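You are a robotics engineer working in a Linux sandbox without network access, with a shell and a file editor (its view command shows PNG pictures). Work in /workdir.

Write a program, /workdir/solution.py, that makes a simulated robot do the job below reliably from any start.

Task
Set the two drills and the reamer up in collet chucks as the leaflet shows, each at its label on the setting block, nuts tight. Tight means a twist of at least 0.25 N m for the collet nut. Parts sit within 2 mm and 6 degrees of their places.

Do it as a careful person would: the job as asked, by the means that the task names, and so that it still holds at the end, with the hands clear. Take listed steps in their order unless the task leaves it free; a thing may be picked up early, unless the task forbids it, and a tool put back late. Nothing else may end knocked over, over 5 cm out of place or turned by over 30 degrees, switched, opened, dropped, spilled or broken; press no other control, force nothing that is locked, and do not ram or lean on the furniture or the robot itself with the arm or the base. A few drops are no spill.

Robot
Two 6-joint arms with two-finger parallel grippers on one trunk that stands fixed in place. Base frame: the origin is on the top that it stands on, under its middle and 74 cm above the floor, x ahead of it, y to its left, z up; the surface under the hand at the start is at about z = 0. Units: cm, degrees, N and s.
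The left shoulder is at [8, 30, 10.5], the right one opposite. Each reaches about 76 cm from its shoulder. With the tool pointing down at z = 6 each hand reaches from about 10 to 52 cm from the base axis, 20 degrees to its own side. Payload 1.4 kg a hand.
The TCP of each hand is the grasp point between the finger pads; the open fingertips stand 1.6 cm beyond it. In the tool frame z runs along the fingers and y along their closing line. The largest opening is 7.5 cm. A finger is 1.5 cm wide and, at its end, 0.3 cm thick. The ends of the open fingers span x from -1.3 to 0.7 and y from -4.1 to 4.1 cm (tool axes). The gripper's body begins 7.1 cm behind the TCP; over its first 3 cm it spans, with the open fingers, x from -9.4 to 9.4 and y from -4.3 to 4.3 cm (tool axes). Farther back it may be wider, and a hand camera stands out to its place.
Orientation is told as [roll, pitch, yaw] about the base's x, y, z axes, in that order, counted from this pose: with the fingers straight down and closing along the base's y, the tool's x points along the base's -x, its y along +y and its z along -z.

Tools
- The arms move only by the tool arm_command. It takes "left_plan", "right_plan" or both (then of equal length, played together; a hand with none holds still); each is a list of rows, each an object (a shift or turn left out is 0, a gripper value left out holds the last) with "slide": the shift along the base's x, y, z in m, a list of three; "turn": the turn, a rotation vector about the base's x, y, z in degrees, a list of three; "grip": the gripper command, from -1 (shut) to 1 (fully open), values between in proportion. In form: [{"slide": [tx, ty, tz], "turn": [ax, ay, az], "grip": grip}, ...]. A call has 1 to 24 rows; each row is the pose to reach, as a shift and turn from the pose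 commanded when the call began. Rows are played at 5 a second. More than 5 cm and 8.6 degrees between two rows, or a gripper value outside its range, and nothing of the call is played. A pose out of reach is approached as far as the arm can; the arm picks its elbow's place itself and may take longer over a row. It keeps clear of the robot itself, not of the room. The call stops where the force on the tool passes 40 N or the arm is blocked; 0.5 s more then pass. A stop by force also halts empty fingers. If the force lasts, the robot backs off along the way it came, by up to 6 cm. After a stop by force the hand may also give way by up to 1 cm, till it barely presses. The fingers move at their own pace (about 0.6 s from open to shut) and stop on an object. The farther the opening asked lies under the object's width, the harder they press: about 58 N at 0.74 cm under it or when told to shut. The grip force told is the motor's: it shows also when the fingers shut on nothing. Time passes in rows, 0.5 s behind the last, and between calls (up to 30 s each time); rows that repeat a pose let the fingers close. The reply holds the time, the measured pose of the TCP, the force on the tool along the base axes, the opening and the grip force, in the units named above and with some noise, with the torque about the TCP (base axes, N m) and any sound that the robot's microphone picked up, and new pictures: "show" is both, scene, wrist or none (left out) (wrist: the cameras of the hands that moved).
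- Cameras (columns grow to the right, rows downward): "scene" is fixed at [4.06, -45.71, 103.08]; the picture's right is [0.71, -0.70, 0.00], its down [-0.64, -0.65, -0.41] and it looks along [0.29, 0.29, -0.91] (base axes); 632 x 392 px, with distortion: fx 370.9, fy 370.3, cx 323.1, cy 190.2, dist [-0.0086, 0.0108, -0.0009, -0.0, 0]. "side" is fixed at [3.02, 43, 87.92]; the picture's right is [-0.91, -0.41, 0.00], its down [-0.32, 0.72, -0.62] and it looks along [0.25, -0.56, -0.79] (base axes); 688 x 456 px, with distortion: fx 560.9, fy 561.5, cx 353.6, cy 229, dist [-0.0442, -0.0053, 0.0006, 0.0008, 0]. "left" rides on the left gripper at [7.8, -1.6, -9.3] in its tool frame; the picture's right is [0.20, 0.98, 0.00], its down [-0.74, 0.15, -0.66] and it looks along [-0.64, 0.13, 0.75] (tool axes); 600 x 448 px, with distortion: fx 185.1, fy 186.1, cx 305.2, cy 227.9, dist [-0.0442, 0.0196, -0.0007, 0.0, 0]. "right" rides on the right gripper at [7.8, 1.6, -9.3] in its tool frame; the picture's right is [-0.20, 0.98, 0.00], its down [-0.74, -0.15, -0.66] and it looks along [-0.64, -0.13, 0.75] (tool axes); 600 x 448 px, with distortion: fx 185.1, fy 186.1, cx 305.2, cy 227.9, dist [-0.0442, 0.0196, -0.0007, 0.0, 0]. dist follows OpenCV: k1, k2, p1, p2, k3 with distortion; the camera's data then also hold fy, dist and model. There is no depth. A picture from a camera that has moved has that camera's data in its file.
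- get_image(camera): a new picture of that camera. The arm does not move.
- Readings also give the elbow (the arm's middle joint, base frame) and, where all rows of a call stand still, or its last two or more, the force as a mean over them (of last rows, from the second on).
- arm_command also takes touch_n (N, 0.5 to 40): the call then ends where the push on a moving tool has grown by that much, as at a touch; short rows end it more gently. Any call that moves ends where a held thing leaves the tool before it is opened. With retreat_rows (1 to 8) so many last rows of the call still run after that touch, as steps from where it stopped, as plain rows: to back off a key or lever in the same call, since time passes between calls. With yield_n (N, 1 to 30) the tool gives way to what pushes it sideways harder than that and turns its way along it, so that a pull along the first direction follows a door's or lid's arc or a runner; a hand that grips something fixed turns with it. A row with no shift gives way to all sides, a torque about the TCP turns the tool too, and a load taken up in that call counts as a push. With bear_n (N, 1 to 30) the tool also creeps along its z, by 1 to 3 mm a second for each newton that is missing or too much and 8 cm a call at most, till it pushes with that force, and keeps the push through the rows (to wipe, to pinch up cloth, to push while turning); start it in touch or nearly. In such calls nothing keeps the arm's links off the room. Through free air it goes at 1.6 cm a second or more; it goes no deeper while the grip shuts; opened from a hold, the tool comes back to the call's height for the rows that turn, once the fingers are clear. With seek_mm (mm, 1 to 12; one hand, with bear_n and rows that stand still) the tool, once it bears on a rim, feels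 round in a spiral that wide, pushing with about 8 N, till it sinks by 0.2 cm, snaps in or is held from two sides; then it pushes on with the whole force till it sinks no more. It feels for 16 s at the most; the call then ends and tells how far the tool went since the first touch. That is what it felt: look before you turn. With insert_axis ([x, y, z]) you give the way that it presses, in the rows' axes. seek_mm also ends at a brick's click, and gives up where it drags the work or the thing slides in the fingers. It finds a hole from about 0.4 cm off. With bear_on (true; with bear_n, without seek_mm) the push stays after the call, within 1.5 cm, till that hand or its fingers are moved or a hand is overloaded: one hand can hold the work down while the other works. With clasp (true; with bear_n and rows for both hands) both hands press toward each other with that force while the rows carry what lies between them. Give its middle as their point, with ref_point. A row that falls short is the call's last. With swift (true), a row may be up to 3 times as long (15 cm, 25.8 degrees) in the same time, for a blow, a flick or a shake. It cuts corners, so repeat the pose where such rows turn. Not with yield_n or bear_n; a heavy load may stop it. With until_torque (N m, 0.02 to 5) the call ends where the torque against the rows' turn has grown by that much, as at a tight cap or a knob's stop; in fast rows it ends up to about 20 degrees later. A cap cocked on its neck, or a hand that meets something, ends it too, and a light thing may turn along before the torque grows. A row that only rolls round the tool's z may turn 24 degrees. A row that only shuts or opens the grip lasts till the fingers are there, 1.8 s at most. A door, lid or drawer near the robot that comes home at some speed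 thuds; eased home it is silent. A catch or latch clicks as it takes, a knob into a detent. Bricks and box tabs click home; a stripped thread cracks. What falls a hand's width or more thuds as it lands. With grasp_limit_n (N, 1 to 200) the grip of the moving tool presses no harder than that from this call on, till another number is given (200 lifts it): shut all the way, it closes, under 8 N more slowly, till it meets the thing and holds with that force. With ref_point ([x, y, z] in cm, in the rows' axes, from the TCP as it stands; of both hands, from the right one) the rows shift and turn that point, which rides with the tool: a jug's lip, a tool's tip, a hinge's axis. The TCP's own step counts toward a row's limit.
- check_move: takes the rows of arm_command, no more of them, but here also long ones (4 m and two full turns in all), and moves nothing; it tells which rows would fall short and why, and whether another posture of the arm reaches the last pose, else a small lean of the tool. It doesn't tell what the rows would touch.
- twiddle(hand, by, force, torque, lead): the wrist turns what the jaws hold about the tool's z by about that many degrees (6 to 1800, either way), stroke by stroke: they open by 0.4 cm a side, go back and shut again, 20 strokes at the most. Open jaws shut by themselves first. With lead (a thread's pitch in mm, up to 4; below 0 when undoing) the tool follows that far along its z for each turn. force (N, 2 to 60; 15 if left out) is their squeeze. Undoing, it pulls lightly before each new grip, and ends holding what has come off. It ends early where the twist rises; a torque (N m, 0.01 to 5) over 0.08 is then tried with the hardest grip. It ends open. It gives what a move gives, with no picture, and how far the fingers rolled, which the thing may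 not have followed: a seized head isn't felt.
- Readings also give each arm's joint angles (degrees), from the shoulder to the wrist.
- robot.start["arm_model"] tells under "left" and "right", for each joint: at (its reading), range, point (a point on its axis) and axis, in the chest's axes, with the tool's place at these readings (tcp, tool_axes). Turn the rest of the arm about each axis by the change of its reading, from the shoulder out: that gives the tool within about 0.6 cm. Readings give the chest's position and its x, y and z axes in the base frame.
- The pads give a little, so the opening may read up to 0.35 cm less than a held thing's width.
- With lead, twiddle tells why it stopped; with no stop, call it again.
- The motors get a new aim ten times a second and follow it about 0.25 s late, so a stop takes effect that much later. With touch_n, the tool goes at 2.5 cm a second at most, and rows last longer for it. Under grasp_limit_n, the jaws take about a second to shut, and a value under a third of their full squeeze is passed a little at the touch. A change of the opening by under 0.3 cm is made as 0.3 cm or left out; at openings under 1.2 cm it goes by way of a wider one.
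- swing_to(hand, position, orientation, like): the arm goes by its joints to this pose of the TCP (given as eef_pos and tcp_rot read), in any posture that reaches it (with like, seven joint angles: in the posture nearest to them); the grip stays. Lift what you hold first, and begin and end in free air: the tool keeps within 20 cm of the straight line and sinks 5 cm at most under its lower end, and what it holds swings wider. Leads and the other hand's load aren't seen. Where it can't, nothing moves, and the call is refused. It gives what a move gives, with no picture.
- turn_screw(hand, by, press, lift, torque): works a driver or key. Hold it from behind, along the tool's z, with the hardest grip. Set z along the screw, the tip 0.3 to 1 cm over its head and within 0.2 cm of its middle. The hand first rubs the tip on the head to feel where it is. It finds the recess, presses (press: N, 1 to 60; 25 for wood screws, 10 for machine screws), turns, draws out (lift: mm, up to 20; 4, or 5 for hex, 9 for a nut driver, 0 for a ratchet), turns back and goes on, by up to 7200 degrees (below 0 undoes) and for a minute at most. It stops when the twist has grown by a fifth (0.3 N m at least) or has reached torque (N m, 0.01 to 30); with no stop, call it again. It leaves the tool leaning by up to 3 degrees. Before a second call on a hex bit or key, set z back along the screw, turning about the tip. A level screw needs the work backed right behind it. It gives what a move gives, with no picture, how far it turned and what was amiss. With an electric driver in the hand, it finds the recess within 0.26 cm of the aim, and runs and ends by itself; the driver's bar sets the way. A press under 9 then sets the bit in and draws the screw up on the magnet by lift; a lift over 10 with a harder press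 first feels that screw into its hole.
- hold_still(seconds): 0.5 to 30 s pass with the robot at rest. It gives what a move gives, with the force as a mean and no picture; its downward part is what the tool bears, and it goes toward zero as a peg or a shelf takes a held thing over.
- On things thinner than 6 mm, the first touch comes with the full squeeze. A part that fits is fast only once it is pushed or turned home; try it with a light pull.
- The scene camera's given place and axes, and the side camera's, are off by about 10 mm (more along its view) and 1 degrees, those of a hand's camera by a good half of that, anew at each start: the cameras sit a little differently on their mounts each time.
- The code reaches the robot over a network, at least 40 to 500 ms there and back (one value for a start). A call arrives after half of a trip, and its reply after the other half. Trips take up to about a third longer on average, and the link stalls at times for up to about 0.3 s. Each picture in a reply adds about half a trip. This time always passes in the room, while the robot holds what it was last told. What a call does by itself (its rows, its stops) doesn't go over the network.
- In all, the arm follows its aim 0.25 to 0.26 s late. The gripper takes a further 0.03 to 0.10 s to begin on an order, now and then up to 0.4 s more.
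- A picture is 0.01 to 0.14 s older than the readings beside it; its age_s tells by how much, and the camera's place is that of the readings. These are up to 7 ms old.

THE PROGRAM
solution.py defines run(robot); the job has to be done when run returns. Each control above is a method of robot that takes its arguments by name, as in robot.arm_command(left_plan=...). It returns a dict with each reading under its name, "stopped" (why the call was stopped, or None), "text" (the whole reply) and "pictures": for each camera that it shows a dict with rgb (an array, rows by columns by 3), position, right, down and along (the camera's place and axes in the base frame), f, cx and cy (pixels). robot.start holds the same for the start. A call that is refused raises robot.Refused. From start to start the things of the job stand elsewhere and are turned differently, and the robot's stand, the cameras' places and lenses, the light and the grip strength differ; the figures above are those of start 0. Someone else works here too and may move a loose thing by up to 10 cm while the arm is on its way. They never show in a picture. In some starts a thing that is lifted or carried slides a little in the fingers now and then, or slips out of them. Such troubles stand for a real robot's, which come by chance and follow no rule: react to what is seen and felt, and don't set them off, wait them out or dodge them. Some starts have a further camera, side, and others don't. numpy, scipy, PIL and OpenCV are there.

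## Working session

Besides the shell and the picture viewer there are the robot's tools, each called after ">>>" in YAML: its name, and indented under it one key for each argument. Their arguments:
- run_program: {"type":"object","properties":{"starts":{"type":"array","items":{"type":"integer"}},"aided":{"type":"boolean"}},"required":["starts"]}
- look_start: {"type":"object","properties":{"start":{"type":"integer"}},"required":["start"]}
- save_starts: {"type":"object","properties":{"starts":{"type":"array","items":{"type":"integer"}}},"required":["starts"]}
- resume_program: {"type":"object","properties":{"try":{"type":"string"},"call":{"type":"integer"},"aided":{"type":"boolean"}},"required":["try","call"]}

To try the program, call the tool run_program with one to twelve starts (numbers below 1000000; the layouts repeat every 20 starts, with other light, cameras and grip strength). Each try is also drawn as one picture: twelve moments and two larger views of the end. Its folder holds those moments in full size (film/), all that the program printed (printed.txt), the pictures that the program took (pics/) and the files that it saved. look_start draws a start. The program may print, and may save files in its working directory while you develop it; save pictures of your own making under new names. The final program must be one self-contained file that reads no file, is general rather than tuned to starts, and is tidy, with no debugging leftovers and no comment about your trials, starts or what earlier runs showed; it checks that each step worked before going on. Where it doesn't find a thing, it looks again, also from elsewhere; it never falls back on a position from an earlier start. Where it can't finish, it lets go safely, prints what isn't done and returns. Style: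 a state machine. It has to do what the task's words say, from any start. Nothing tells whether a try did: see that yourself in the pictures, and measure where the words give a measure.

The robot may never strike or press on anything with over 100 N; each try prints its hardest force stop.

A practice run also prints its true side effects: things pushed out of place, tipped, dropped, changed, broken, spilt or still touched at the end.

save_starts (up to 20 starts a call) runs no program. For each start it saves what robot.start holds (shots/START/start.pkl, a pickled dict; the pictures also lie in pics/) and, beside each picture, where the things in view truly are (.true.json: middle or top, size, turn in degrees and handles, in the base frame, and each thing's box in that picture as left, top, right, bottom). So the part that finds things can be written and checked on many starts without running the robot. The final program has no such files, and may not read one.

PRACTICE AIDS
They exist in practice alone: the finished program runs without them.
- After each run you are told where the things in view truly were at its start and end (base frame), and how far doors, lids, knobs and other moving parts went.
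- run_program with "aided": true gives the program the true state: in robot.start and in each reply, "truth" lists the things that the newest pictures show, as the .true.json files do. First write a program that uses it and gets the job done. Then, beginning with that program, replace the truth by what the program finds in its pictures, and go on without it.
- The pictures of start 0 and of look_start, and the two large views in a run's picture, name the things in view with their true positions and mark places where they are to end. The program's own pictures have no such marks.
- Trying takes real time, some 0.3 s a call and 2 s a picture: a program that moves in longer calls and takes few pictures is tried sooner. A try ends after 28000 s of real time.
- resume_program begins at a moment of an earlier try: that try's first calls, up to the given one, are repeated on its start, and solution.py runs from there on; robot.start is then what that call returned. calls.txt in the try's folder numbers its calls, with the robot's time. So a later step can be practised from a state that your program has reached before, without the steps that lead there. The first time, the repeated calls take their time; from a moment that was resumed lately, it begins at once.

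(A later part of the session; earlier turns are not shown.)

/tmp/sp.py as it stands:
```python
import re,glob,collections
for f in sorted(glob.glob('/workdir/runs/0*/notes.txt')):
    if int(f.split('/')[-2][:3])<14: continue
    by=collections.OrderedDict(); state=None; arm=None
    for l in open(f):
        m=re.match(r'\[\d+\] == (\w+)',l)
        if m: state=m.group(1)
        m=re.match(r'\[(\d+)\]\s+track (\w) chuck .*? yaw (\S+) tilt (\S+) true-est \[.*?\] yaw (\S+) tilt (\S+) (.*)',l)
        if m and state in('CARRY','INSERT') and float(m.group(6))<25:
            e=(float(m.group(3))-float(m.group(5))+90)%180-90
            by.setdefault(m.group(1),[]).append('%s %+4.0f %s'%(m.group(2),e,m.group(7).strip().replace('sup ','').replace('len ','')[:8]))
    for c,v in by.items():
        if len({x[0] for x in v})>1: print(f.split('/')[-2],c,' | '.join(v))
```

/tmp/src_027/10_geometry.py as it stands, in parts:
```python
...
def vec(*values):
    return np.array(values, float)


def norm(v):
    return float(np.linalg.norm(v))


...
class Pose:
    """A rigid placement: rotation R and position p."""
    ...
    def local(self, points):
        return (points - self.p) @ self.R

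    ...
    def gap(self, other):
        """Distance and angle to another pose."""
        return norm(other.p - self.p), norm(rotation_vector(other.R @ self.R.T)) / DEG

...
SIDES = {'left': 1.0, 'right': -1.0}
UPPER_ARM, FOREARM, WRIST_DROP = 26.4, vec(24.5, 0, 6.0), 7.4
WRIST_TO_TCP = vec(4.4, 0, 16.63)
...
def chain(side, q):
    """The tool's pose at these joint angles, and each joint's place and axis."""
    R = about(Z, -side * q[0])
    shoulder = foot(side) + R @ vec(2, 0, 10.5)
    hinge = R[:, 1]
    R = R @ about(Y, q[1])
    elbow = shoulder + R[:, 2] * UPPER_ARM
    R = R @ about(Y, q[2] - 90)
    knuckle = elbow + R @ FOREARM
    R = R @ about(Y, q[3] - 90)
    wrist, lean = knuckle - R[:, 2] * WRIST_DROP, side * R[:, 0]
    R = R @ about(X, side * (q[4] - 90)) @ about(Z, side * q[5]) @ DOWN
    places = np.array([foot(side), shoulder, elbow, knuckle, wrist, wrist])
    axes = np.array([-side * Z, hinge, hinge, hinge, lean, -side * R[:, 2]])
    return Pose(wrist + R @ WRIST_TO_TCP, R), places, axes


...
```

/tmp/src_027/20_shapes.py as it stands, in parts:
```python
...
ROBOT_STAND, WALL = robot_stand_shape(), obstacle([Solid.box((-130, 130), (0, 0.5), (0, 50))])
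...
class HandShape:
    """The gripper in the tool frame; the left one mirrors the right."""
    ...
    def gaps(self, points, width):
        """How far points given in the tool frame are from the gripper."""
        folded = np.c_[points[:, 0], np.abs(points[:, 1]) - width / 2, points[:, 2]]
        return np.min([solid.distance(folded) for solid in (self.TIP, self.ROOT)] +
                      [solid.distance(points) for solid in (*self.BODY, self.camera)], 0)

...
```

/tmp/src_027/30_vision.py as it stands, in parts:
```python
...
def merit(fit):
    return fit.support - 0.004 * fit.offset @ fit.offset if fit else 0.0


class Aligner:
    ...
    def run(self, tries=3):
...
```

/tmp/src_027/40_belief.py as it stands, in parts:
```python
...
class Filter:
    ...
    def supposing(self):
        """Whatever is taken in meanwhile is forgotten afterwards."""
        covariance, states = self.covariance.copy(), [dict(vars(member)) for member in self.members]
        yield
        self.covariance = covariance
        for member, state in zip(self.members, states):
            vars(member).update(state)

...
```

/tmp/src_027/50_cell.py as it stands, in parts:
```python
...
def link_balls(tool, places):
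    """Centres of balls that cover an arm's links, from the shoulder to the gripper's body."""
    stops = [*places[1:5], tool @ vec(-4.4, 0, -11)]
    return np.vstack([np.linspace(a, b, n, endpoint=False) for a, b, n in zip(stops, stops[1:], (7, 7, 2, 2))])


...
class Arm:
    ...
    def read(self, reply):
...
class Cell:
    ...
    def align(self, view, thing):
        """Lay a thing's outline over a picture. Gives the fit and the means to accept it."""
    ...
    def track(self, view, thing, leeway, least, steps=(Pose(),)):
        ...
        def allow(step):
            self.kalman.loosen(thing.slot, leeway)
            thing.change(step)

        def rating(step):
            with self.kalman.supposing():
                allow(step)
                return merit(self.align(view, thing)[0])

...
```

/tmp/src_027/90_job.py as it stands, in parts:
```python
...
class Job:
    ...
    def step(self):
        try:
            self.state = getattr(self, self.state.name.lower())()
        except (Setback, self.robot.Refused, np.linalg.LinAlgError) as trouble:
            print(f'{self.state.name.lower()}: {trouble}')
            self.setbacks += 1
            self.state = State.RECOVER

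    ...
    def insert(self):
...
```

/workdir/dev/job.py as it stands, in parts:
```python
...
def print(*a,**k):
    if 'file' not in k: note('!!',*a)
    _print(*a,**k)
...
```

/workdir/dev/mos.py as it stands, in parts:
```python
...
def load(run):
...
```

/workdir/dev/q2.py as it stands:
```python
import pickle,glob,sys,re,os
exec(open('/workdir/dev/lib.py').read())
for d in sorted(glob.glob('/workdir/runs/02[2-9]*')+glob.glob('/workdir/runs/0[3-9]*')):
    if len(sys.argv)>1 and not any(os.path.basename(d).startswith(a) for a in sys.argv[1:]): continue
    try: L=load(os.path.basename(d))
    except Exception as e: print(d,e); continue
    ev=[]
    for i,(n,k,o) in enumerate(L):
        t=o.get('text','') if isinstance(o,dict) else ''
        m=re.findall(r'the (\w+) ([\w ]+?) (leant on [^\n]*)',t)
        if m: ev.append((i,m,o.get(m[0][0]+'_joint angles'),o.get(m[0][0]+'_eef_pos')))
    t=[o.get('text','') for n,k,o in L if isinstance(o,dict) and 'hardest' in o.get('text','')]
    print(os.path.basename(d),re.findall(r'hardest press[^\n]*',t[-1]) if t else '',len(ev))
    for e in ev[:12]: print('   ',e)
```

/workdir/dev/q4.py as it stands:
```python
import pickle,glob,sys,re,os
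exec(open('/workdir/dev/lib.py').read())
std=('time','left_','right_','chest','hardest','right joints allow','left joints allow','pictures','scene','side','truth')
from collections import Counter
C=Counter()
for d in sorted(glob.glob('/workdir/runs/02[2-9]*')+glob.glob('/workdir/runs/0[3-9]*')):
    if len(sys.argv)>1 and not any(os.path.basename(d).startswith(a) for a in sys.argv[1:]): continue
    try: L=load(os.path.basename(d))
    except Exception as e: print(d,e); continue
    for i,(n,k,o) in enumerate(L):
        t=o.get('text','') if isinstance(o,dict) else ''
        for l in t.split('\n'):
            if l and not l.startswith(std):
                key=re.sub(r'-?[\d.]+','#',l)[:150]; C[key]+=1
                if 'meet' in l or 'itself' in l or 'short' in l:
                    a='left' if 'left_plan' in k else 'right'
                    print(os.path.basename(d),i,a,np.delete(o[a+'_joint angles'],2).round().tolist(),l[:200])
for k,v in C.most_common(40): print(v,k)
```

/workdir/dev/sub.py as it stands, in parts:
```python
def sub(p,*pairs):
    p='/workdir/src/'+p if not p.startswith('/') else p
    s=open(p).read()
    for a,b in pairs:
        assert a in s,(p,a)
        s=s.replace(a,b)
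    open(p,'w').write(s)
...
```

View /workdir/v/o.png

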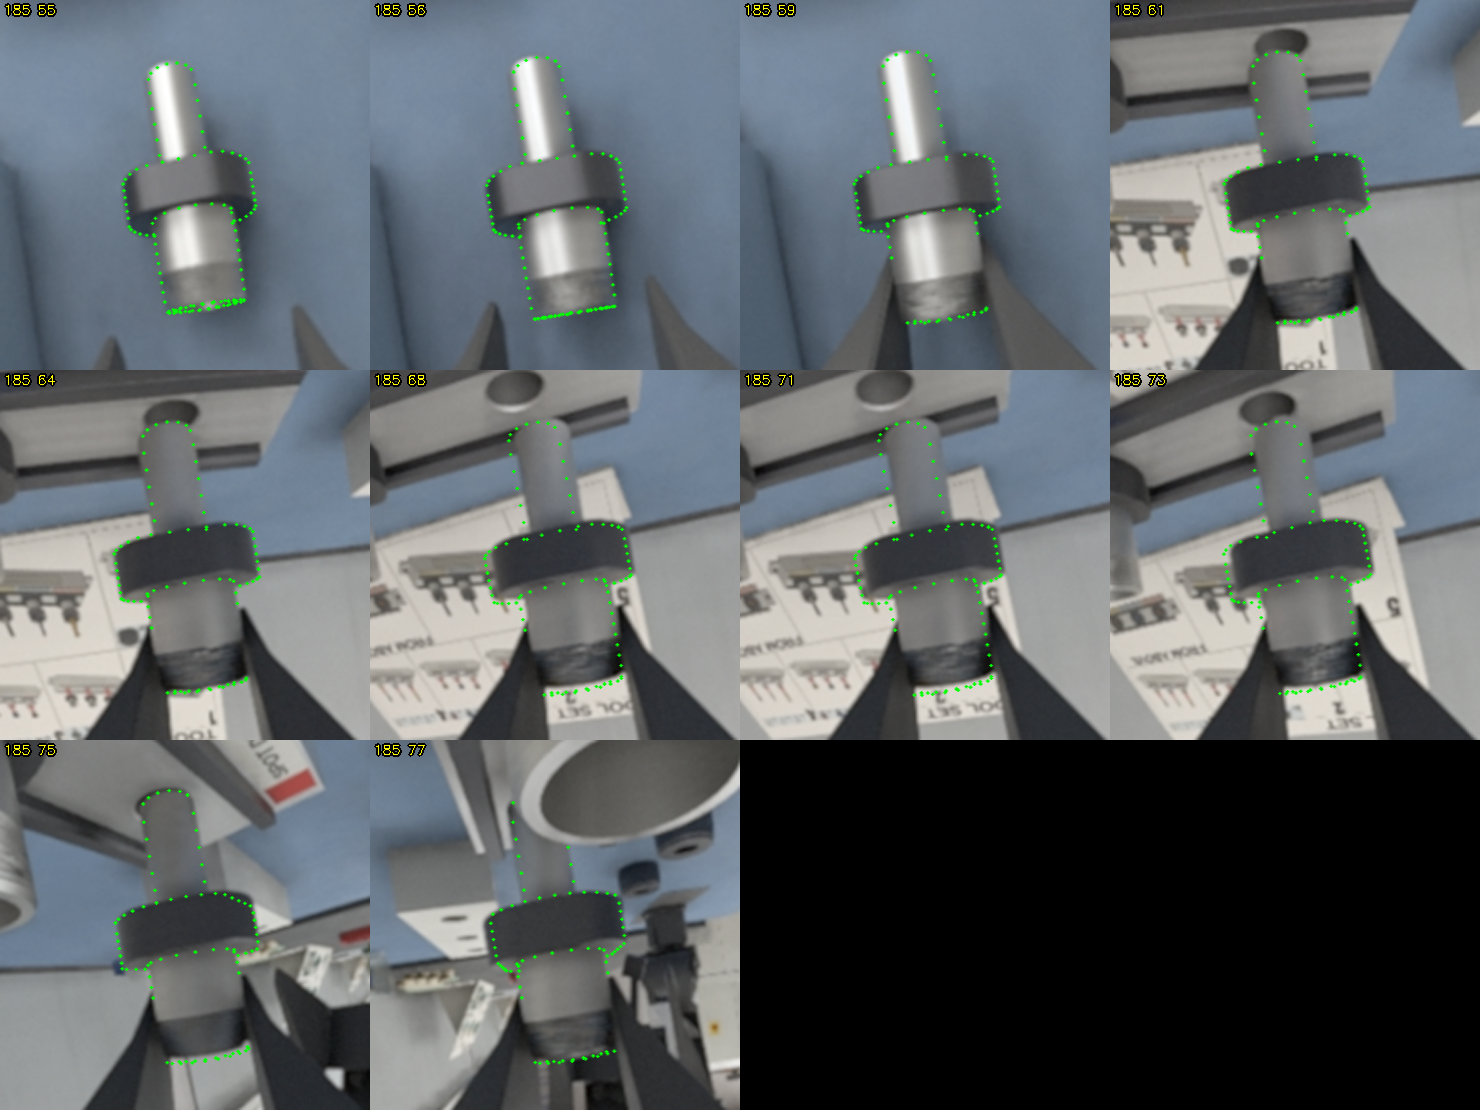

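```bash
cd /workdir && time python3 dev/sp.py /tmp/sp.pkl $(ls runs | grep '^02[3467]') 2>&1 | cut -c1-150 | tail -60
```

```text
023_start123 19 Setback('the left arm was held up on its way')
026_start160 62 +5 -67:38/9 -56:42/8 -15:48/39 -1:53/42 +26:42/31 +58:39/8 +82:36/9
026_start160 127 -0 -80:44/55 -42:45/46 -22:47/55 +4:51/51 +17:44/47 +49:46/47 +78:43/49
026_start160 132 -30 -84:45/41 -53:46/35 -22:50/35 +0:57/43 +19:51/39 +50:49/39 +76:45/36
026_start160 137 +1 -75:41/28 -49:46/17 -22:50/28 +3:50/33 +17:45/35 +53:42/31 +81:44/31
026_start165 69 -5 -82:34/14 -55:16/25 -29:16/25 -5:12/25 +20:11/26 +45:19/27 +72:20/12
026_start165 76 -1 -71:57/21 -50:62/30 -21:63/27 -0:73/25 +30:68/32 +38:60/32 +69:55/27
026_start165 83 +22 -77:59/30 -49:63/31 -29:67/25 -0:73/24 +19:65/27 +39:59/30 +74:56/30
026_start165 90 +1 -77:38/39 -51:46/53 -25:52/30 -0:66/34 +18:54/39 +54:35/45 +80:36/44
026_start165 97 +26 -74:56/35 -50:63/34 -26:61/28 +0:72/18 +20:64/32 +38:56/42 +81:56/39
026_start165 120 -74 -68:59/27 -49:54/31 -30:59/29 +14:57/21 +35:55/23 +52:57/29 +88:52/28
026_start165 127 +7 -90:49/44 -67:55/46 -48:52/47 -7:53/59 +12:54/52 +29:53/25 +52:51/45
026_start165 134 -17 -69:55/31 -49:55/48 -9:55/49 +11:59/54 +33:53/52 +55:57/44 +89:57/40
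026_start165 141 +15 -68:52/29 -33:51/43 -6:60/55 +10:55/53 +41:53/35 +55:51/24 +84:50/13
026_start167 29 -3 -70:37/41 -26:43/45 -2:51/46 +23:46/43 +47:46/35 +70:44/44 +89:41/38
026_start173 86 +25 -76:56/46 -47:58/38 -25:65/43 +2:66/53 +24:64/52 +50:61/45 +71:57/41
026_start175 66 -0 -73:50/51 -51:48/58 -25:55/55 +0:61/52 +29:47/55 +51:46/57 +80:48/57
026_start175 72 -83 -81:45/33 -53:44/37 -22:51/40 -2:56/52 +12:51/51 +45:45/42 +67:45/49
026_start175 81 -0 -74:47/44 -49:46/52 -25:52/52 +3:59/50 +28:51/51 +43:45/52 +79:49/49
026_start175 87 -73 -79:43/40 -38:44/51 -20:43/52 +3:54/49 +19:50/49 +55:43/45 +77:44/48
026_start175 105 -7 -82:48/39 -58:45/55 -26:57/34 -1:56/46 +7:54/39 +37:45/54 +65:51/37
026_start175 110 -61 -86:43/36 -56:45/35 -28:47/35 -0:48/26 +8:46/25 +44:41/47 +76:39/22
026_start175 115 +0 -84:43/41 -55:48/61 -26:50/51 +2:56/58 +14:49/49 +40:43/55 +75:42/51
026_start175 125 +29 -65:41/12 -64:49/13 -25:43/23 -3:49/17 +23:44/13 +58:47/19 +72:45/16
026_start175 139 +9 -76:49/51 -36:54/46 -7:51/49 +6:59/49 +30:43/27 +66:45/47 +88:52/48
026_start175 144 -73 -71:41/30 -37:42/44 -8:38/22 +3:52/61 +25:36/51 +64:34/16 +82:41/39
026_start175 149 +4 -71:51/59 -39:54/64 -15:57/53 +4:58/54 +30:54/56 +47:50/57 +86:51/57
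026_start175 155 -49 -75:38/23 -42:35/21 -15:42/49 +1:54/48 +23:42/25 +55:37/19 +77:36/21
026_start175 161 -77 -69:46/38 -51:48/40 -12:46/46 +3:59/56 +24:47/54 +47:47/44 +69:44/41
026_start175 178 +3 -72:52/32 -49:53/44 -16:58/48 +5:60/42 +33:52/36 +53:48/26 +77:50/28
026_start175 185 -49 -68:41/21 -53:37/24 -21:40/18 +4:52/52 +13:39/48 +57:39/19 +77:40/30
026_start175 192 -78 -74:42/50 -52:46/50 -16:48/55 +2:57/57 +12:46/60 +48:46/54 +72:44/57
026_start175 198 +77 -81:52/34 -46:56/46 -25:59/46 +6:62/53 +12:56/49 +52:46/36 +82:53/26
026_start175 203 +86 -74:45/35 -35:48/57 +2:48/61 +4:59/57 +32:43/23 +57:50/43 +84:44/42
026_start177 75 -1 -81:46/52 -57:45/63 -31:50/60 -1:59/58 +28:52/56 +49:48/62 +76:44/61
026_start177 80 +29 -73:48/37 -47:52/45 -24:55/53 +1:64/58 +20:52/55 +48:48/47 +81:47/36
026_start177 85 +1 -78:49/42 -51:52/50 -24:57/51 +1:66/62 +22:53/57 +50:49/51 +71:50/42
027_start175 65 +1 -69:40/49 -49:41/56 -22:46/52 -2:52/52 +23:47/54 +45:38/27 +81:38/58
027_start180 60 +5 -77:45/20 -47:43/21 -21:38/13 -3:47/33 +30:41/22 +62:40/23 +89:40/14
027_start180 106 +1 -81:43/60 -49:43/59 -22:47/64 +6:55/62 +17:50/61 +52:44/60 +79:43/61
027_start183 26 -85 -84:63/49 -62:54/49 -37:58/51 -3:64/59 +8:65/57 +33:59/48 +75:58/54
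027_start185 65 -13 -66:51/26 -45:50/27 -6:54/38 +11:53/45 +43:48/32 +53:48/26 +87:47/32
027_start185 72 +1 -70:46/39 -47:46/30 -29:43/42 +5:47/36 +31:42/49 +57:49/44 +88:46/36
027_start185 86 +57 -70:50/35 -48:47/37 -8:52/46 +10:49/45 +29:49/34 +53:48/37 +80:54/40
027_start193 51 -5 -88:70/0 -56:70/0 -27:70/0 -0:76/0 +16:73/0 +48:72/0 +72:75/0
027_start193 116 +5 -71:52/36 -46:55/36 -15:59/39 +2:62/31 +32:58/27 +58:58/23 +84:49/29
027_start195 64 +15 -88:52/31 -58:54/36 -33:60/31 -6:63/34 +12:65/30 +36:60/29 +62:56/30
027_start195 71 +4 -70:40/45 -45:46/37 -18:46/46 +1:55/48 +28:45/40 +58:42/36 +81:41/35
real	1m16.669s
user	1m14.721s
sys	0m0.985s
```

```bash
cd /workdir
grep -n "places" src/*.py | grep -v "75_scout\|45_search" | head -40; cat src/40_belief.py
```

```text
src/10_geometry.py:73:def apart(places, place):
src/10_geometry.py:74:    return np.linalg.norm((places - place)[..., :2], axis=-1)
src/10_geometry.py:207:    places = np.array([foot(side), shoulder, elbow, knuckle, wrist, wrist])
src/10_geometry.py:209:    return Pose(wrist + R @ WRIST_TO_TCP, R), places, axes
src/20_shapes.py:69:    """Solids, skin, fixed edges, round flanks, rims and patterned places; z is the axis, the origin at the foot."""
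src/30_vision.py:88:    """The image's values at any array of pixel places."""
src/30_vision.py:150:            places = uv + np.einsum('nkj,sj->snk', motion, offsets)
src/30_vision.py:152:            step = contrast(sample(image, places + normals * blur) - sample(image, places - normals * blur),
src/30_vision.py:169:        places = uv[:, None] + steps[:, None] * normals[:, None]
src/30_vision.py:171:        profile = sample(self.view.image, np.stack([places - along, places, places + along])).mean(0)
src/40_belief.py:126:        tool, places, axes = chain(self.side, q + e[6:12] + e[12:18] * (q - self.SAG_FREE) * DEG + e[18:])
src/40_belief.py:128:        return base @ tool, base @ places, axes @ base.R.T
src/40_belief.py:142:        self.pose, self.places, self.axes = self.solve(self.q)
src/40_belief.py:145:        joints = np.vstack([np.cross(self.places, self.axes).T, self.axes.T]) * DEG
src/50_cell.py:13:def link_balls(tool, places):
src/50_cell.py:15:    stops = [*places[1:5], tool @ vec(-4.4, 0, -11)]
src/50_cell.py:55:        return link_balls(self.pose, self.linkage.places)
src/60_paths.py:25:        tool, places, _ = other.linkage.solve(joints_for(other.side, parking(other)) if alone else other.linkage.q)
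src/60_paths.py:27:        clouds = [link_balls(tool, places), tool @ HandShape.BALLS, *(thing.pose @ thing.shape.cloud for thing in things)]
src/60_paths.py:46:    def link_gap(self, tool, places):
src/60_paths.py:47:        balls = link_balls(tool, places)[5:]
src/60_paths.py:53:        tool, places, _ = chain(self.arm.side, q)
src/60_paths.py:55:        column = places[0], places[0] + 8 * Z
src/60_paths.py:56:        return min(off_line(tips, *column) - 5.2, off_line(rest, *column) - 6.2), off_line(rest, *places[1:3]) - 3.3
src/60_paths.py:59:        tool, places, _ = self.arm.linkage.solve(q)
src/60_paths.py:61:        return min(self.hand_gap(tool, width), self.link_gap(tool, places), *self.own_gaps(q, width), load)
src/70_chart.py:125:    def handy(self, places, radius):
src/70_chart.py:126:        """Which places lie within a radius of the block and on this side of the wall."""
src/70_chart.py:127:        walls = [thing.pose.local(places)[..., 1] < -1 for thing in self.cell.things if thing.shape is WALL]
src/70_chart.py:128:        return np.all([apart(places, self.block.centre) < radius, *walls], 0)
src/80_plans.py:111:    """Chooses arms, grasps, resting places and viewpoints, shunning the tool poses that have failed."""
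# ---------------------------------------------------------------- what is believed about the cell

def spread_of(shift, turn):
    """Standard deviations of a pose: cm and degrees, one number or three each."""
    return np.r_[np.broadcast_to(shift, 3), np.broadcast_to(turn, 3) * DEG]


def doubt(shape, R, shift, turn, spin=0.0, pivot=None):
    """The spread of a shape's pose: along and about its carrier's axes, and about its own axis."""
    turns = np.c_[R.T * turn, Z * spin] * DEG
    turns[2] *= not shape.round
    return np.block([[R.T * shift, skew(shape.centre if pivot is None else pivot) @ turns], [np.zeros((3, 3)), turns]])


class Filter:
    """One Kalman filter over the errors of the arms, the cameras and every thing's pose."""

    def __init__(self):
        self.covariance = np.zeros((0, 0))
        self.members = []

    def enrol(self, member, deviations):
        start = len(self.covariance)
        member.slot = slice(start, start + len(deviations))
        self.covariance = np.pad(self.covariance, (0, len(deviations)))
        self.members.append(member)
        self.reset(member.slot, deviations)

    def reset(self, slot, deviations, kept=0.0):
        self.covariance[slot] *= kept
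        self.covariance[:, slot] *= kept
        self.loosen(slot, np.asarray(deviations) * np.sqrt(1 - kept * kept))

    def loosen(self, slot, deviations):
        deviations = np.diag(deviations) if np.ndim(deviations) == 1 else deviations
        self.covariance[slot, slot] += deviations @ deviations.T

    @contextmanager
    def supposing(self):
        """Whatever is taken in meanwhile is forgotten afterwards."""
        covariance, states = self.covariance.copy(), [dict(vars(member)) for member in self.members]
        yield
        self.covariance = covariance
        for member, state in zip(self.members, states):
            vars(member).update(state)

    def blank(self):
        return np.zeros((6, len(self.covariance)))

    def spread(self, jacobian):
        return np.linalg.cholesky(jacobian @ self.covariance @ jacobian.T + np.diag([1e-6] * 3 + [1e-8] * 3))

    def absorb(self, jacobian, spread, fit):
        gain = np.linalg.solve(spread, jacobian @ self.covariance).T
        self.covariance -= gain @ (np.eye(6) - np.linalg.inv(np.eye(6) + fit.information)) @ gain.T
        self.correct(gain @ fit.offset)

    def observe(self, row, surprise, deviation):
        """Take in one measured number, which depends on the errors as the row tells."""
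        gain = self.covariance @ row / (row @ self.covariance @ row + deviation ** 2)
        self.covariance -= np.outer(gain, row @ self.covariance)
        self.correct(gain * surprise)

    def correct(self, correction):
        for member in self.members:
            member.correct(correction[member.slot])


class Thing:
    """A rigid thing, placed in the base frame or carried by an arm."""

    def __init__(self, kalman, name, shape, placement, deviations, carrier=None):
        self.kalman, self.name, self.shape = kalman, name, shape
        self.placement, self.carrier = placement, carrier
        kalman.enrol(self, deviations)

    @property
    def pose(self):
        return self.carrier.pose @ self.placement if self.carrier else self.placement

    @property
    def centre(self):
        return self.pose @ self.shape.centre

    def put(self, placement, deviations, carrier=None):
        self.placement, self.carrier = placement, carrier
        self.kalman.reset(self.slot, deviations)

    def change(self, step):
        """Move the belief by a pose given in its own axes; the doubt keeps its directions."""
        matrix, covariance = step.inverse.twists(), self.kalman.covariance
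        covariance[self.slot] = matrix @ covariance[self.slot]
        covariance[:, self.slot] = covariance[:, self.slot] @ matrix.T
        self.placement = self.placement @ step

    def correct(self, twist):
        self.placement = self.placement.nudged(twist)

    def jacobian(self):
        matrix = self.carrier.jacobian() if self.carrier else self.kalman.blank()
        matrix[:, self.slot] = self.pose.twists()
        return matrix


class Camera(Thing):
    def __init__(self, kalman, name, placement, deviations, carrier=None):
        super().__init__(kalman, name, None, placement, deviations, carrier)
        self.bench = None


class Linkage:
    """Where a hand truly is, given its joint readings: a shifted foot, offsets, sag and play."""
    SAG = vec(0, 0.3, 0, -0.35, -0.3, -0.08)
    SAG_FREE = vec(0, 0, 100, 70, 90, 0)
    PLAY = vec(0.13, 0.1, 0.1, 0.14, 0.14, 0.16)

    def __init__(self, kalman, side):
        self.kalman, self.side = kalman, side
        self.errors = np.r_[np.zeros(12), self.SAG, np.zeros(6)]
        self.q = self.pose = None
        kalman.enrol(self, np.r_[spread_of((0.7, 0.5, 0.25), (0.4, 0.7, 0.3)),
                                 0.7, 0.7, 0.7, 1.6, 1.6, 1.6, np.full(6, 0.15), self.PLAY])

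    def solve(self, q):
        e = self.errors
        tool, places, axes = chain(self.side, q + e[6:12] + e[12:18] * (q - self.SAG_FREE) * DEG + e[18:])
        base = Pose(foot(self.side) + e[:3], rotation(e[3:6])) @ Pose(-foot(self.side))
        return base @ tool, base @ places, axes @ base.R.T

    def move_to(self, q, play=None):
        if self.q is not None and np.abs(q - self.q).max() > 0.05:
            kept = 0.8 * np.exp(-np.abs(q - self.q).max() / 20)
            self.kalman.reset(slice(self.slot.stop - 6, self.slot.stop), self.PLAY, kept)
            play = self.errors[18:] * kept if play is None else play
        if play is not None:
            self.errors = np.r_[self.errors[:18], play]
        self.q = q
        self.correct(0)

    def correct(self, step):
        self.errors = self.errors + step
        self.pose, self.places, self.axes = self.solve(self.q)

    def jacobian(self):
        joints = np.vstack([np.cross(self.places, self.axes).T, self.axes.T]) * DEG
        matrix = self.kalman.blank()
        matrix[:, self.slot] = np.hstack([Pose(foot(self.side)).twists(), joints,
                                          joints * (self.q - self.SAG_FREE) * DEG, joints])
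        return matrix

    def joints_for(self, tool):
        """The joint readings at which the hand truly has this pose, or None."""
        e = self.errors
        base = Pose(foot(self.side) + e[:3], rotation(e[3:6])) @ Pose(-foot(self.side))
        q = joints_for(self.side, base.inverse @ tool)
        if q is None:
            return None
        return q - e[6:12] - e[12:18] * (q - e[6:12] - self.SAG_FREE) * DEG - e[18:]
```

```bash
cd /workdir && python3 - <<'EOF'
import sys; sys.path.insert(0,'dev')
from sub import *
sub('10_geometry.py',
 ("UPPER_ARM, FOREARM, WRIST_DROP = 26.4, vec(24.5, 0, 6.0), 7.4","UPPER_ARM, FOREARM, WRIST_DROP, WRIST_MOTOR = 26.4, vec(24.5, 0, 6.0), 7.4, 7.5"),
 ("    wrist, lean = knuckle - R[:, 2] * WRIST_DROP, side * R[:, 0]\n","    wrist, lean = knuckle - R[:, 2] * WRIST_DROP, side * R[:, 0]\n    motor = wrist + R[:, 0] * WRIST_MOTOR\n"),
 ("knuckle, wrist, wrist])","knuckle, motor, wrist])"))
sub('50_cell.py',
 ("stops = [*places[1:5], tool @ vec(-4.4, 0, -11)]","stops = [*places[1:], tool @ vec(-4.4, 0, -11)]"),
 ("(7, 7, 2, 2))","(7, 7, 3, 2, 2))"),
 ("            with self.kalman.supposing():\n                allow(step)\n                return merit(self.align(view, thing)[0])",
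  "            with self.kalman.supposing():\n                allow(step)\n                return merit(self.align(view, thing)[0]) - step.gap(Pose())[1] / 2000"))
EOF
cat > dev/q6.py <<'EOF'
# model gaps (other arm + robot stand only) at logged postures, with and without events
exec(open('/workdir/dev/lib.py').read())
import glob,re
tree=cKDTree(ROBOT_STAND.cloud); H={n:HandShape(s) for n,s in SIDES.items()}
rows=[]
for d in sorted(glob.glob('/workdir/runs/02[2-9]*')):
    try: L=pickle.load(open(d+'/log.pkl','rb'))
    except Exception: continue
    for i,(n,k,o) in enumerate(L):
        if n!='arm_command' or 'left_joint angles' not in o: continue
        a='left' if 'left_plan' in k else 'right'; b='right' if a=='left' else 'left'
        (ta,pa,_),(tb,pb,_)=(chain(SIDES[x],np.delete(o[x+'_joint angles'],2)) for x in (a,b))
        A=link_balls(ta,pa)[5:]; B=np.vstack([link_balls(tb,pb),tb@HandShape.BALLS])
        arm=min(np.linalg.norm(A[:,None]-B,axis=2).min()-10.2,H[a].gaps(ta.local(B),7.5).min()-6.6)
        body=min(tree.query(A)[0].min()-3.6,H[a].gaps(ta.local(ROBOT_STAND.cloud),o[a+'_width']).min())
        t=o['text']; ev='arm' if 'meet the other' in t else 'body' if "robot's body" in t else 'leant' if 'leant' in t else ''
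        rows.append((os.path.basename(d),i,a,ev,arm,body))
last=None
for r in rows:
    if r[3] and (r[0],r[2],r[3],round(r[4]),round(r[5]))!=last: print('%s %d %s %s arm %.1f body %.1f'%r); last=(r[0],r[2],r[3],round(r[4]),round(r[5]))
F=np.array([r[4:] for r in rows if not r[3]]); print(len(F),np.percentile(F,(0,0.5,1,2,5,10),axis=0).round(1))
EOF
python3 dev/q6.py
```

```text
022_start111 147 left arm arm -1.9 body 4.2
022_start111 212 right arm arm -1.5 body 1.6
022_start111 219 left arm arm -2.9 body 4.4
022_start111 221 left arm arm -2.6 body 5.8
022_start111 347 right body arm 11.4 body -0.1
022_start112 20 left arm arm -2.3 body 4.8
022_start112 21 left leant arm 3.8 body 5.2
022_start112 346 left arm arm -2.3 body 7.8
022_start112 347 left leant arm 43.6 body 17.7
022_start112 386 left arm arm -0.4 body 6.1
022_start112 387 left leant arm 37.2 body 14.9
022_start112 400 left arm arm 0.3 body 6.4
022_start112 401 left leant arm -0.9 body 7.8
022_start112 435 right arm arm -2.2 body 7.3
022_start112 458 right arm arm -1.4 body 2.6
022_start123 170 left arm arm -2.7 body 4.8
022_start123 421 left arm arm -1.7 body 4.9
022_start123 422 left arm arm -2.1 body 0.3
023_start123 252 right body arm 7.1 body -0.5
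025_start144 701 left arm arm -2.0 body 4.5
025_start144 784 right arm arm -2.9 body 5.5
025_start144 808 right arm arm -2.3 body 4.9
025_start144 809 right arm arm -1.9 body 10.1
025_start144 977 right arm arm -2.8 body 4.5
025_start144 1022 right arm arm -2.8 body 6.1
025_start144 1035 right arm arm -2.0 body 7.9
025_start144 1042 right arm arm -1.9 body 10.1
025_start144 1139 left arm arm -1.4 body 2.6
025_start149 342 left arm arm -0.0 body 9.0
025_start149 366 left arm arm -0.7 body 4.4
025_start149 373 left arm arm -1.0 body 5.2
025_start149 388 left arm arm -1.2 body 5.9
025_start149 394 left body arm -1.2 body 6.0
025_start149 395 left arm arm -1.1 body 6.4
025_start149 413 left arm arm -1.1 body 6.6
025_start149 424 left body arm -0.5 body 3.3
025_start149 426 left arm arm -2.0 body 3.5
025_start150 12 right arm arm -0.8 body 3.8
025_start150 13 right leant arm 18.8 body 16.4
025_start150 361 right arm arm -3.1 body 2.2
025_start150 367 right body arm -1.7 body 2.9
025_start150 552 left arm arm -2.6 body 1.8
025_start150 558 left body arm 0.0 body -0.9
025_start150 709 left arm arm -2.5 body 1.3
025_start150 795 left arm arm -2.4 body 3.8
025_start150 807 right arm arm -2.7 body 4.1
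025_start150 808 right leant arm -1.0 body 7.5
026_start160 144 left arm arm -3.4 body 8.7
027_start175 117 right leant arm 21.0 body 2.0
027_start175 121 right leant arm 24.4 body 3.7
027_start175 133 right leant arm 20.8 body 1.7
027_start175 137 right leant arm 24.2 body 3.5
027_start175 151 right leant arm 20.7 body 2.0
027_start175 155 right leant arm 24.5 body 3.8
027_start175 168 right leant arm 21.0 body 1.7
027_start175 172 right leant arm 24.7 body 3.5
027_start175 184 right leant arm 20.9 body 2.0
027_start175 188 right leant arm 24.6 body 3.6
027_start175 200 right leant arm 20.7 body 1.9
027_start175 204 right leant arm 24.7 body 3.5
027_start175 216 right leant arm 21.4 body 1.9
027_start175 220 right leant arm 24.4 body 3.5
027_start175 232 right leant arm 21.1 body 1.8
027_start183 282 right body arm 7.4 body -0.3
027_start185 93 right arm arm -3.0 body 8.2
027_start193 49 left arm arm -3.3 body 14.6
027_start193 52 right arm arm -0.8 body 9.7
027_start193 59 left arm arm -3.3 body 14.7
027_start193 61 right arm arm -0.7 body 9.7
027_start193 68 left arm arm -3.3 body 14.7
027_start193 70 right arm arm -0.7 body 9.7
027_start193 76 right body arm -0.3 body 6.9
027_start193 77 right arm arm -0.9 body 7.8
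11183 [[-3.3 -0.9]
 [-1.7  1.9]
 [-1.1  2.8]
 [-0.4  3.7]
 [ 0.7  5.1]
 [ 2.5  7.1]]
```

```bash
cd /workdir && cat dev/p2.py; (time python3 dev/p2.py 0 1 2 3 4 5 6 7 8 9 > /tmp/p2a.txt 2>&1) & (python3 dev/p2.py 10 11 12 13 14 15 16 17 18 19 > /tmp/p2b.txt 2>&1); wait; cat /tmp/p2a.txt /tmp/p2b.txt | cut -c1-250
```

```text
exec(open('/workdir/dev/lib.py').read())
W=pickle.load(open('/workdir/dev/worlds.pkl','rb'))
def build(n):
    st=pickle.load(open(f'/workdir/shots/{n}/start.pkl','rb')); job=Job(Fake(st)); ch=job.chart; cell=job.cell
    for name,p,R in W[n]:
        if name in ('block','chuck stand','drill stand','leaflet'): ch.fixed[SHAPES.get(name,BLOCK)]=cell.add(name,SHAPES.get(name,BLOCK),Pose(p,R),np.zeros(6))
        else:
            part=[q for q in ch.parts if q.shape is SHAPES[name] and q not in cell.things][0]; part.put(Pose(p,R),np.zeros(6)); cell.things.append(part)
    return job
def describe(job,m):
    arm=m.arm; a=m.taking(); q=arm.linkage.joints_for(a); pl=job.planner
    m.part.put(m.grasp.inverse,np.zeros(6),arm.linkage); arm.held=m.part; m=pl.destination(m,False)
    b=m.placing(0); q2=arm.linkage.joints_for(b)
    pitch=np.degrees(np.arctan2(-m.grasp.R[2,0],-m.grasp.R[2,2]))
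    arm.held=None; m.part.put(m.seat.pose(m.spin),np.zeros(6)); m.part.station=m.seat.station
    if not m.seat.carrier: m.part.put(m.seat.settled,np.zeros(6))
    if m.seat.carrier: m.part.put(m.seat.carrier.pose.inverse@m.part.pose,np.zeros(6),m.seat.carrier)
    return '%s%s %s%.0f(%.0f,%.0f)'%(m.part.name[:2]+('' if m.seat.carrier else '[%.1f%s%s]'%(m.hold.height,'e'*(m.hold.roll>0),'t'*(m.hold.play<1))),('P' if m.seat.carrier else 'R') if m.seat.station is None else m.seat.station,arm.name[0],pitch,slack(q),slack(q2))
def plan(job,n,until=None):
    out=[]
    for i in range(n):
        try: s=job.choose()
        except Setback as e: out.append('FAIL '+str(e)); break
        if s is State.FINISH: break
        if s is State.TIGHTEN:
            nut=job.chart.slack_nuts[0]; p=job.planner.stroke(nut); out.append('T(%s%d,%d)'%(p[0].name[0],p[1],p[2]-p[3]) if p else 'TFAIL'); nut.tight=True
        else: out.append(describe(job,job.move))
    return out
if __name__=='__main__':
  for n in map(int,sys.argv[1:]):
    job=build(n); t0=time.time(); out=plan(job,int(os.environ.get("N",22)))
    print(n,'%.0fs'%(time.time()-t0),' '.join(out),flush=True)
0 38s ch1 l35(34,19) ch[2.2]R l-75(5,39) ch0 l53(31,23) ch[4.8]R r105(20,20) ch2 r53(23,24) me2 r15(29,29) sm1 r15(47,30) la0 r15(42,29) re2 r15(28,25) tw1 r15(34,25) sp0 r25(29,37) nu2 r25(42,37) T(r0,130) nu1 r25(36,39) T(r15,130) nu0 r25(32,40) T(
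1 5s ch2 r25(22,44) ch1 l35(40,19) ch0 l25(26,22) me2 r15(35,29) sm1 r15(47,30) la0 r15(46,29) re2 r15(29,25) tw1 r15(35,25) sp0 r25(30,37) nu2 r25(42,37) T(r0,130) nu1 r25(29,39) T(r15,130) nu0 r25(18,40) T(r0,150)
2 4s ch2 r15(31,24) ch1 r25(16,40) ch0 r25(19,42) me2 r25(27,31) sm1 r25(17,37) la0 r25(13,41) re2 r45(13,42) tw1 r35(15,41) sp0 r60(18,34) nu2 r25(41,30) T(r15,90) nu1 r25(34,37) T(r15,120) nu0 r25(26,41) T(r15,150)
3 5s ch1 l75(7,27) ch2 r15(20,35) ch0 r35(18,40) me2 r8(37,22) sm1 r15(45,29) la0 r15(47,29) re2 r25(28,34) tw1 r15(23,24) sp0 r25(23,35) nu2 r25(40,38) T(r0,150) nu1 r15(32,28) T(r15,130) nu0 r25(44,39) T(r0,150)
4 5s ch2 r25(28,44) ch1 r25(19,44) ch0 l25(38,22) me2 r15(36,29) sm1 r15(36,29) la0 r15(34,29) re2 r15(36,25) tw1 r15(38,25) sp0 r25(39,37) nu2 r25(42,37) T(r0,130) nu1 r25(24,39) T(r15,130) nu0 r25(17,40) T(r0,150)
5 10s ch2 r15(32,27) ch1 l45(36,25) ch[4.8]R r-90(28,30) ch0 r53(30,28) me2 r-35(19,18) sm1 r15(47,27) la0 r15(45,29) re2 r25(44,29) tw1 r15(38,22) sp0 r15(35,25) nu2 r25(44,32) T(r0,140) nu1 r25(41,34) T(r15,120) nu0 r25(22,37) T(r0,150)
6 5s ch2 r25(20,44) ch1 r15(15,28) ch0 r35(20,40) me2 r15(29,29) sm1 r15(40,29) la0 r15(38,29) re2 r15(24,25) tw1 r25(33,34) sp0 r15(21,25) nu2 r25(38,38) T(r0,150) nu1 r25(24,37) T(r15,130) nu0 r25(48,39) T(r0,150)
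7 5s ch2 r60(35,16) ch1 r15(27,33) ch0 l35(50,17) me2 r15(27,29) sm1 r15(18,29) la0 r15(47,29) re2 r15(27,25) tw1 r15(32,24) sp0 r25(28,35) nu2 r25(48,38) T(r0,150) nu1 r25(47,37) T(r15,130) nu0 r25(34,39) T(r0,150)
8 5s ch2 r15(27,32) ch1 r35(24,42) ch0 l35(16,31) me2 r15(39,29) sm1 r15(24,29) la0 r15(47,29) re2 r15(29,24) tw1 r15(30,25) sp0 r15(26,25) nu2 r25(49,37) T(r0,130) nu1 r15(41,29) T(r15,130) nu0 r35(17,48) T(r0,150)
9 6s ch2 r15(25,32) ch1 r25(22,39) ch0 l25(37,21) me2 r15(43,26) sm1 r15(43,27) la0 r15(47,29) re2 r25(42,29) tw1 r15(38,22) sp0 r15(30,25) nu2 r25(26,32) T(r0,140) nu1 r15(43,26) T(r15,120) nu0 l35(49,28) T(r0,150)
10 6s ch2 r15(24,32) ch1 l35(37,20) ch0 l25(39,25) me2 r15(36,29) sm1 r15(47,30) la0 r15(47,29) re2 r15(34,25) tw1 r25(41,36) sp0 r15(31,25) nu2 r25(44,38) T(r0,130) nu1 r25(47,39) T(r15,130) nu0 r45(25,45) T(r0,150)
11 6s ch2 r15(29,35) ch1 r15(24,34) ch0 l25(39,22) me2 r15(32,29) sm1 r15(46,30) la0 r15(47,29) re2 r15(35,25) tw1 r15(38,25) sp0 r25(37,37) nu2 r25(49,38) T(r0,130) nu1 r25(24,39) T(r15,130) nu0 r25(33,40) T(r0,150)
12 5s ch2 r15(24,32) ch1 l35(26,20) ch0 l25(37,25) me2 r15(33,29) sm1 r15(37,30) la0 r15(47,29) re2 r25(42,34) tw1 r15(38,25) sp0 r25(35,37) nu2 r25(35,37) T(r0,130) nu1 r25(43,39) T(r15,130) nu0 r35(21,47) T(r0,150)
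13 15s ch2 r15(22,35) ch1 r15(17,35) ch[4.8]R l105(15,21) ch0 l53(25,23) me2 r15(39,29) sm1 r15(47,30) la0 r15(43,29) re2 r15(32,25) tw1 r25(38,36) sp0 r15(30,25) nu2 r25(37,38) T(r0,130) nu1 r35(23,46) T(r15,130) nu0 r35(22,47) T(r0,150)
14 6s ch2 r25(16,42) ch1 l25(42,25) ch0 l15(31,30) me2 r15(32,30) sm1 r15(36,29) la0 r15(44,25) re2 r15(37,25) tw1 r25(47,37) sp0 r25(41,32) nu2 r25(14,39) T(r15,150) nu1 l25(23,25) T(r15,120) nu0 l35(26,42) T(l15,150)
15 11s ch2 r15(23,32) ch1 l35(35,20) ch[4.8]R l105(10,38) ch0 l53(20,23) me2 r15(29,29) sm1 r15(45,30) la0 r15(36,29) re2 r15(29,25) tw1 r15(34,25) sp0 r25(31,37) nu2 r25(47,38) T(r0,130) nu1 r25(38,39) T(r15,130) nu0 r25(11,40) T(r0,150)
16 5s ch2 l35(47,23) ch1 l25(29,26) ch0 l15(21,27) me2 r15(31,30) sm1 r15(40,29) la0 r15(34,25) re2 r15(31,25) tw1 r25(40,37) sp0 r25(35,32) nu2 r25(45,40) T(r15,150) nu1 r25(31,40) T(r15,120) nu0 l25(30,35) T(l15,150)
17 5s ch2 r15(21,32) ch1 l35(40,25) ch0 l25(27,29) me2 r15(34,26) sm1 r15(43,28) la0 r-50(31,23) re2 r25(42,29) tw1 r15(37,24) sp0 r15(31,25) nu2 r25(48,32) T(r0,130) nu1 r25(32,35) T(r15,120) nu0 l25(25,27) T(r0,150)
18 5s ch2 r25(18,34) ch1 l35(47,19) ch0 l25(22,22) me2 r-15(22,17) sm1 r15(40,30) la0 r15(38,29) re2 r25(37,34) tw1 r15(37,25) sp0 r25(31,37) nu2 r25(38,38) T(r0,130) nu1 r15(37,29) T(r15,130) nu0 r35(16,47) T(r0,150)
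19 6s ch2 r15(22,35) ch1 r25(27,45) ch0 l25(43,23) me2 r8(29,22) sm1 r15(35,30) la0 r15(36,29) re2 r15(24,25) tw1 r15(29,25) sp0 r25(27,37) nu2 r15(41,28) T(r0,130) nu1 r25(26,39) T(r15,130) nu0 r45(27,46) T(r0,150)
real	1m32.216s
user	1m32.006s
sys	0m0.080s
```

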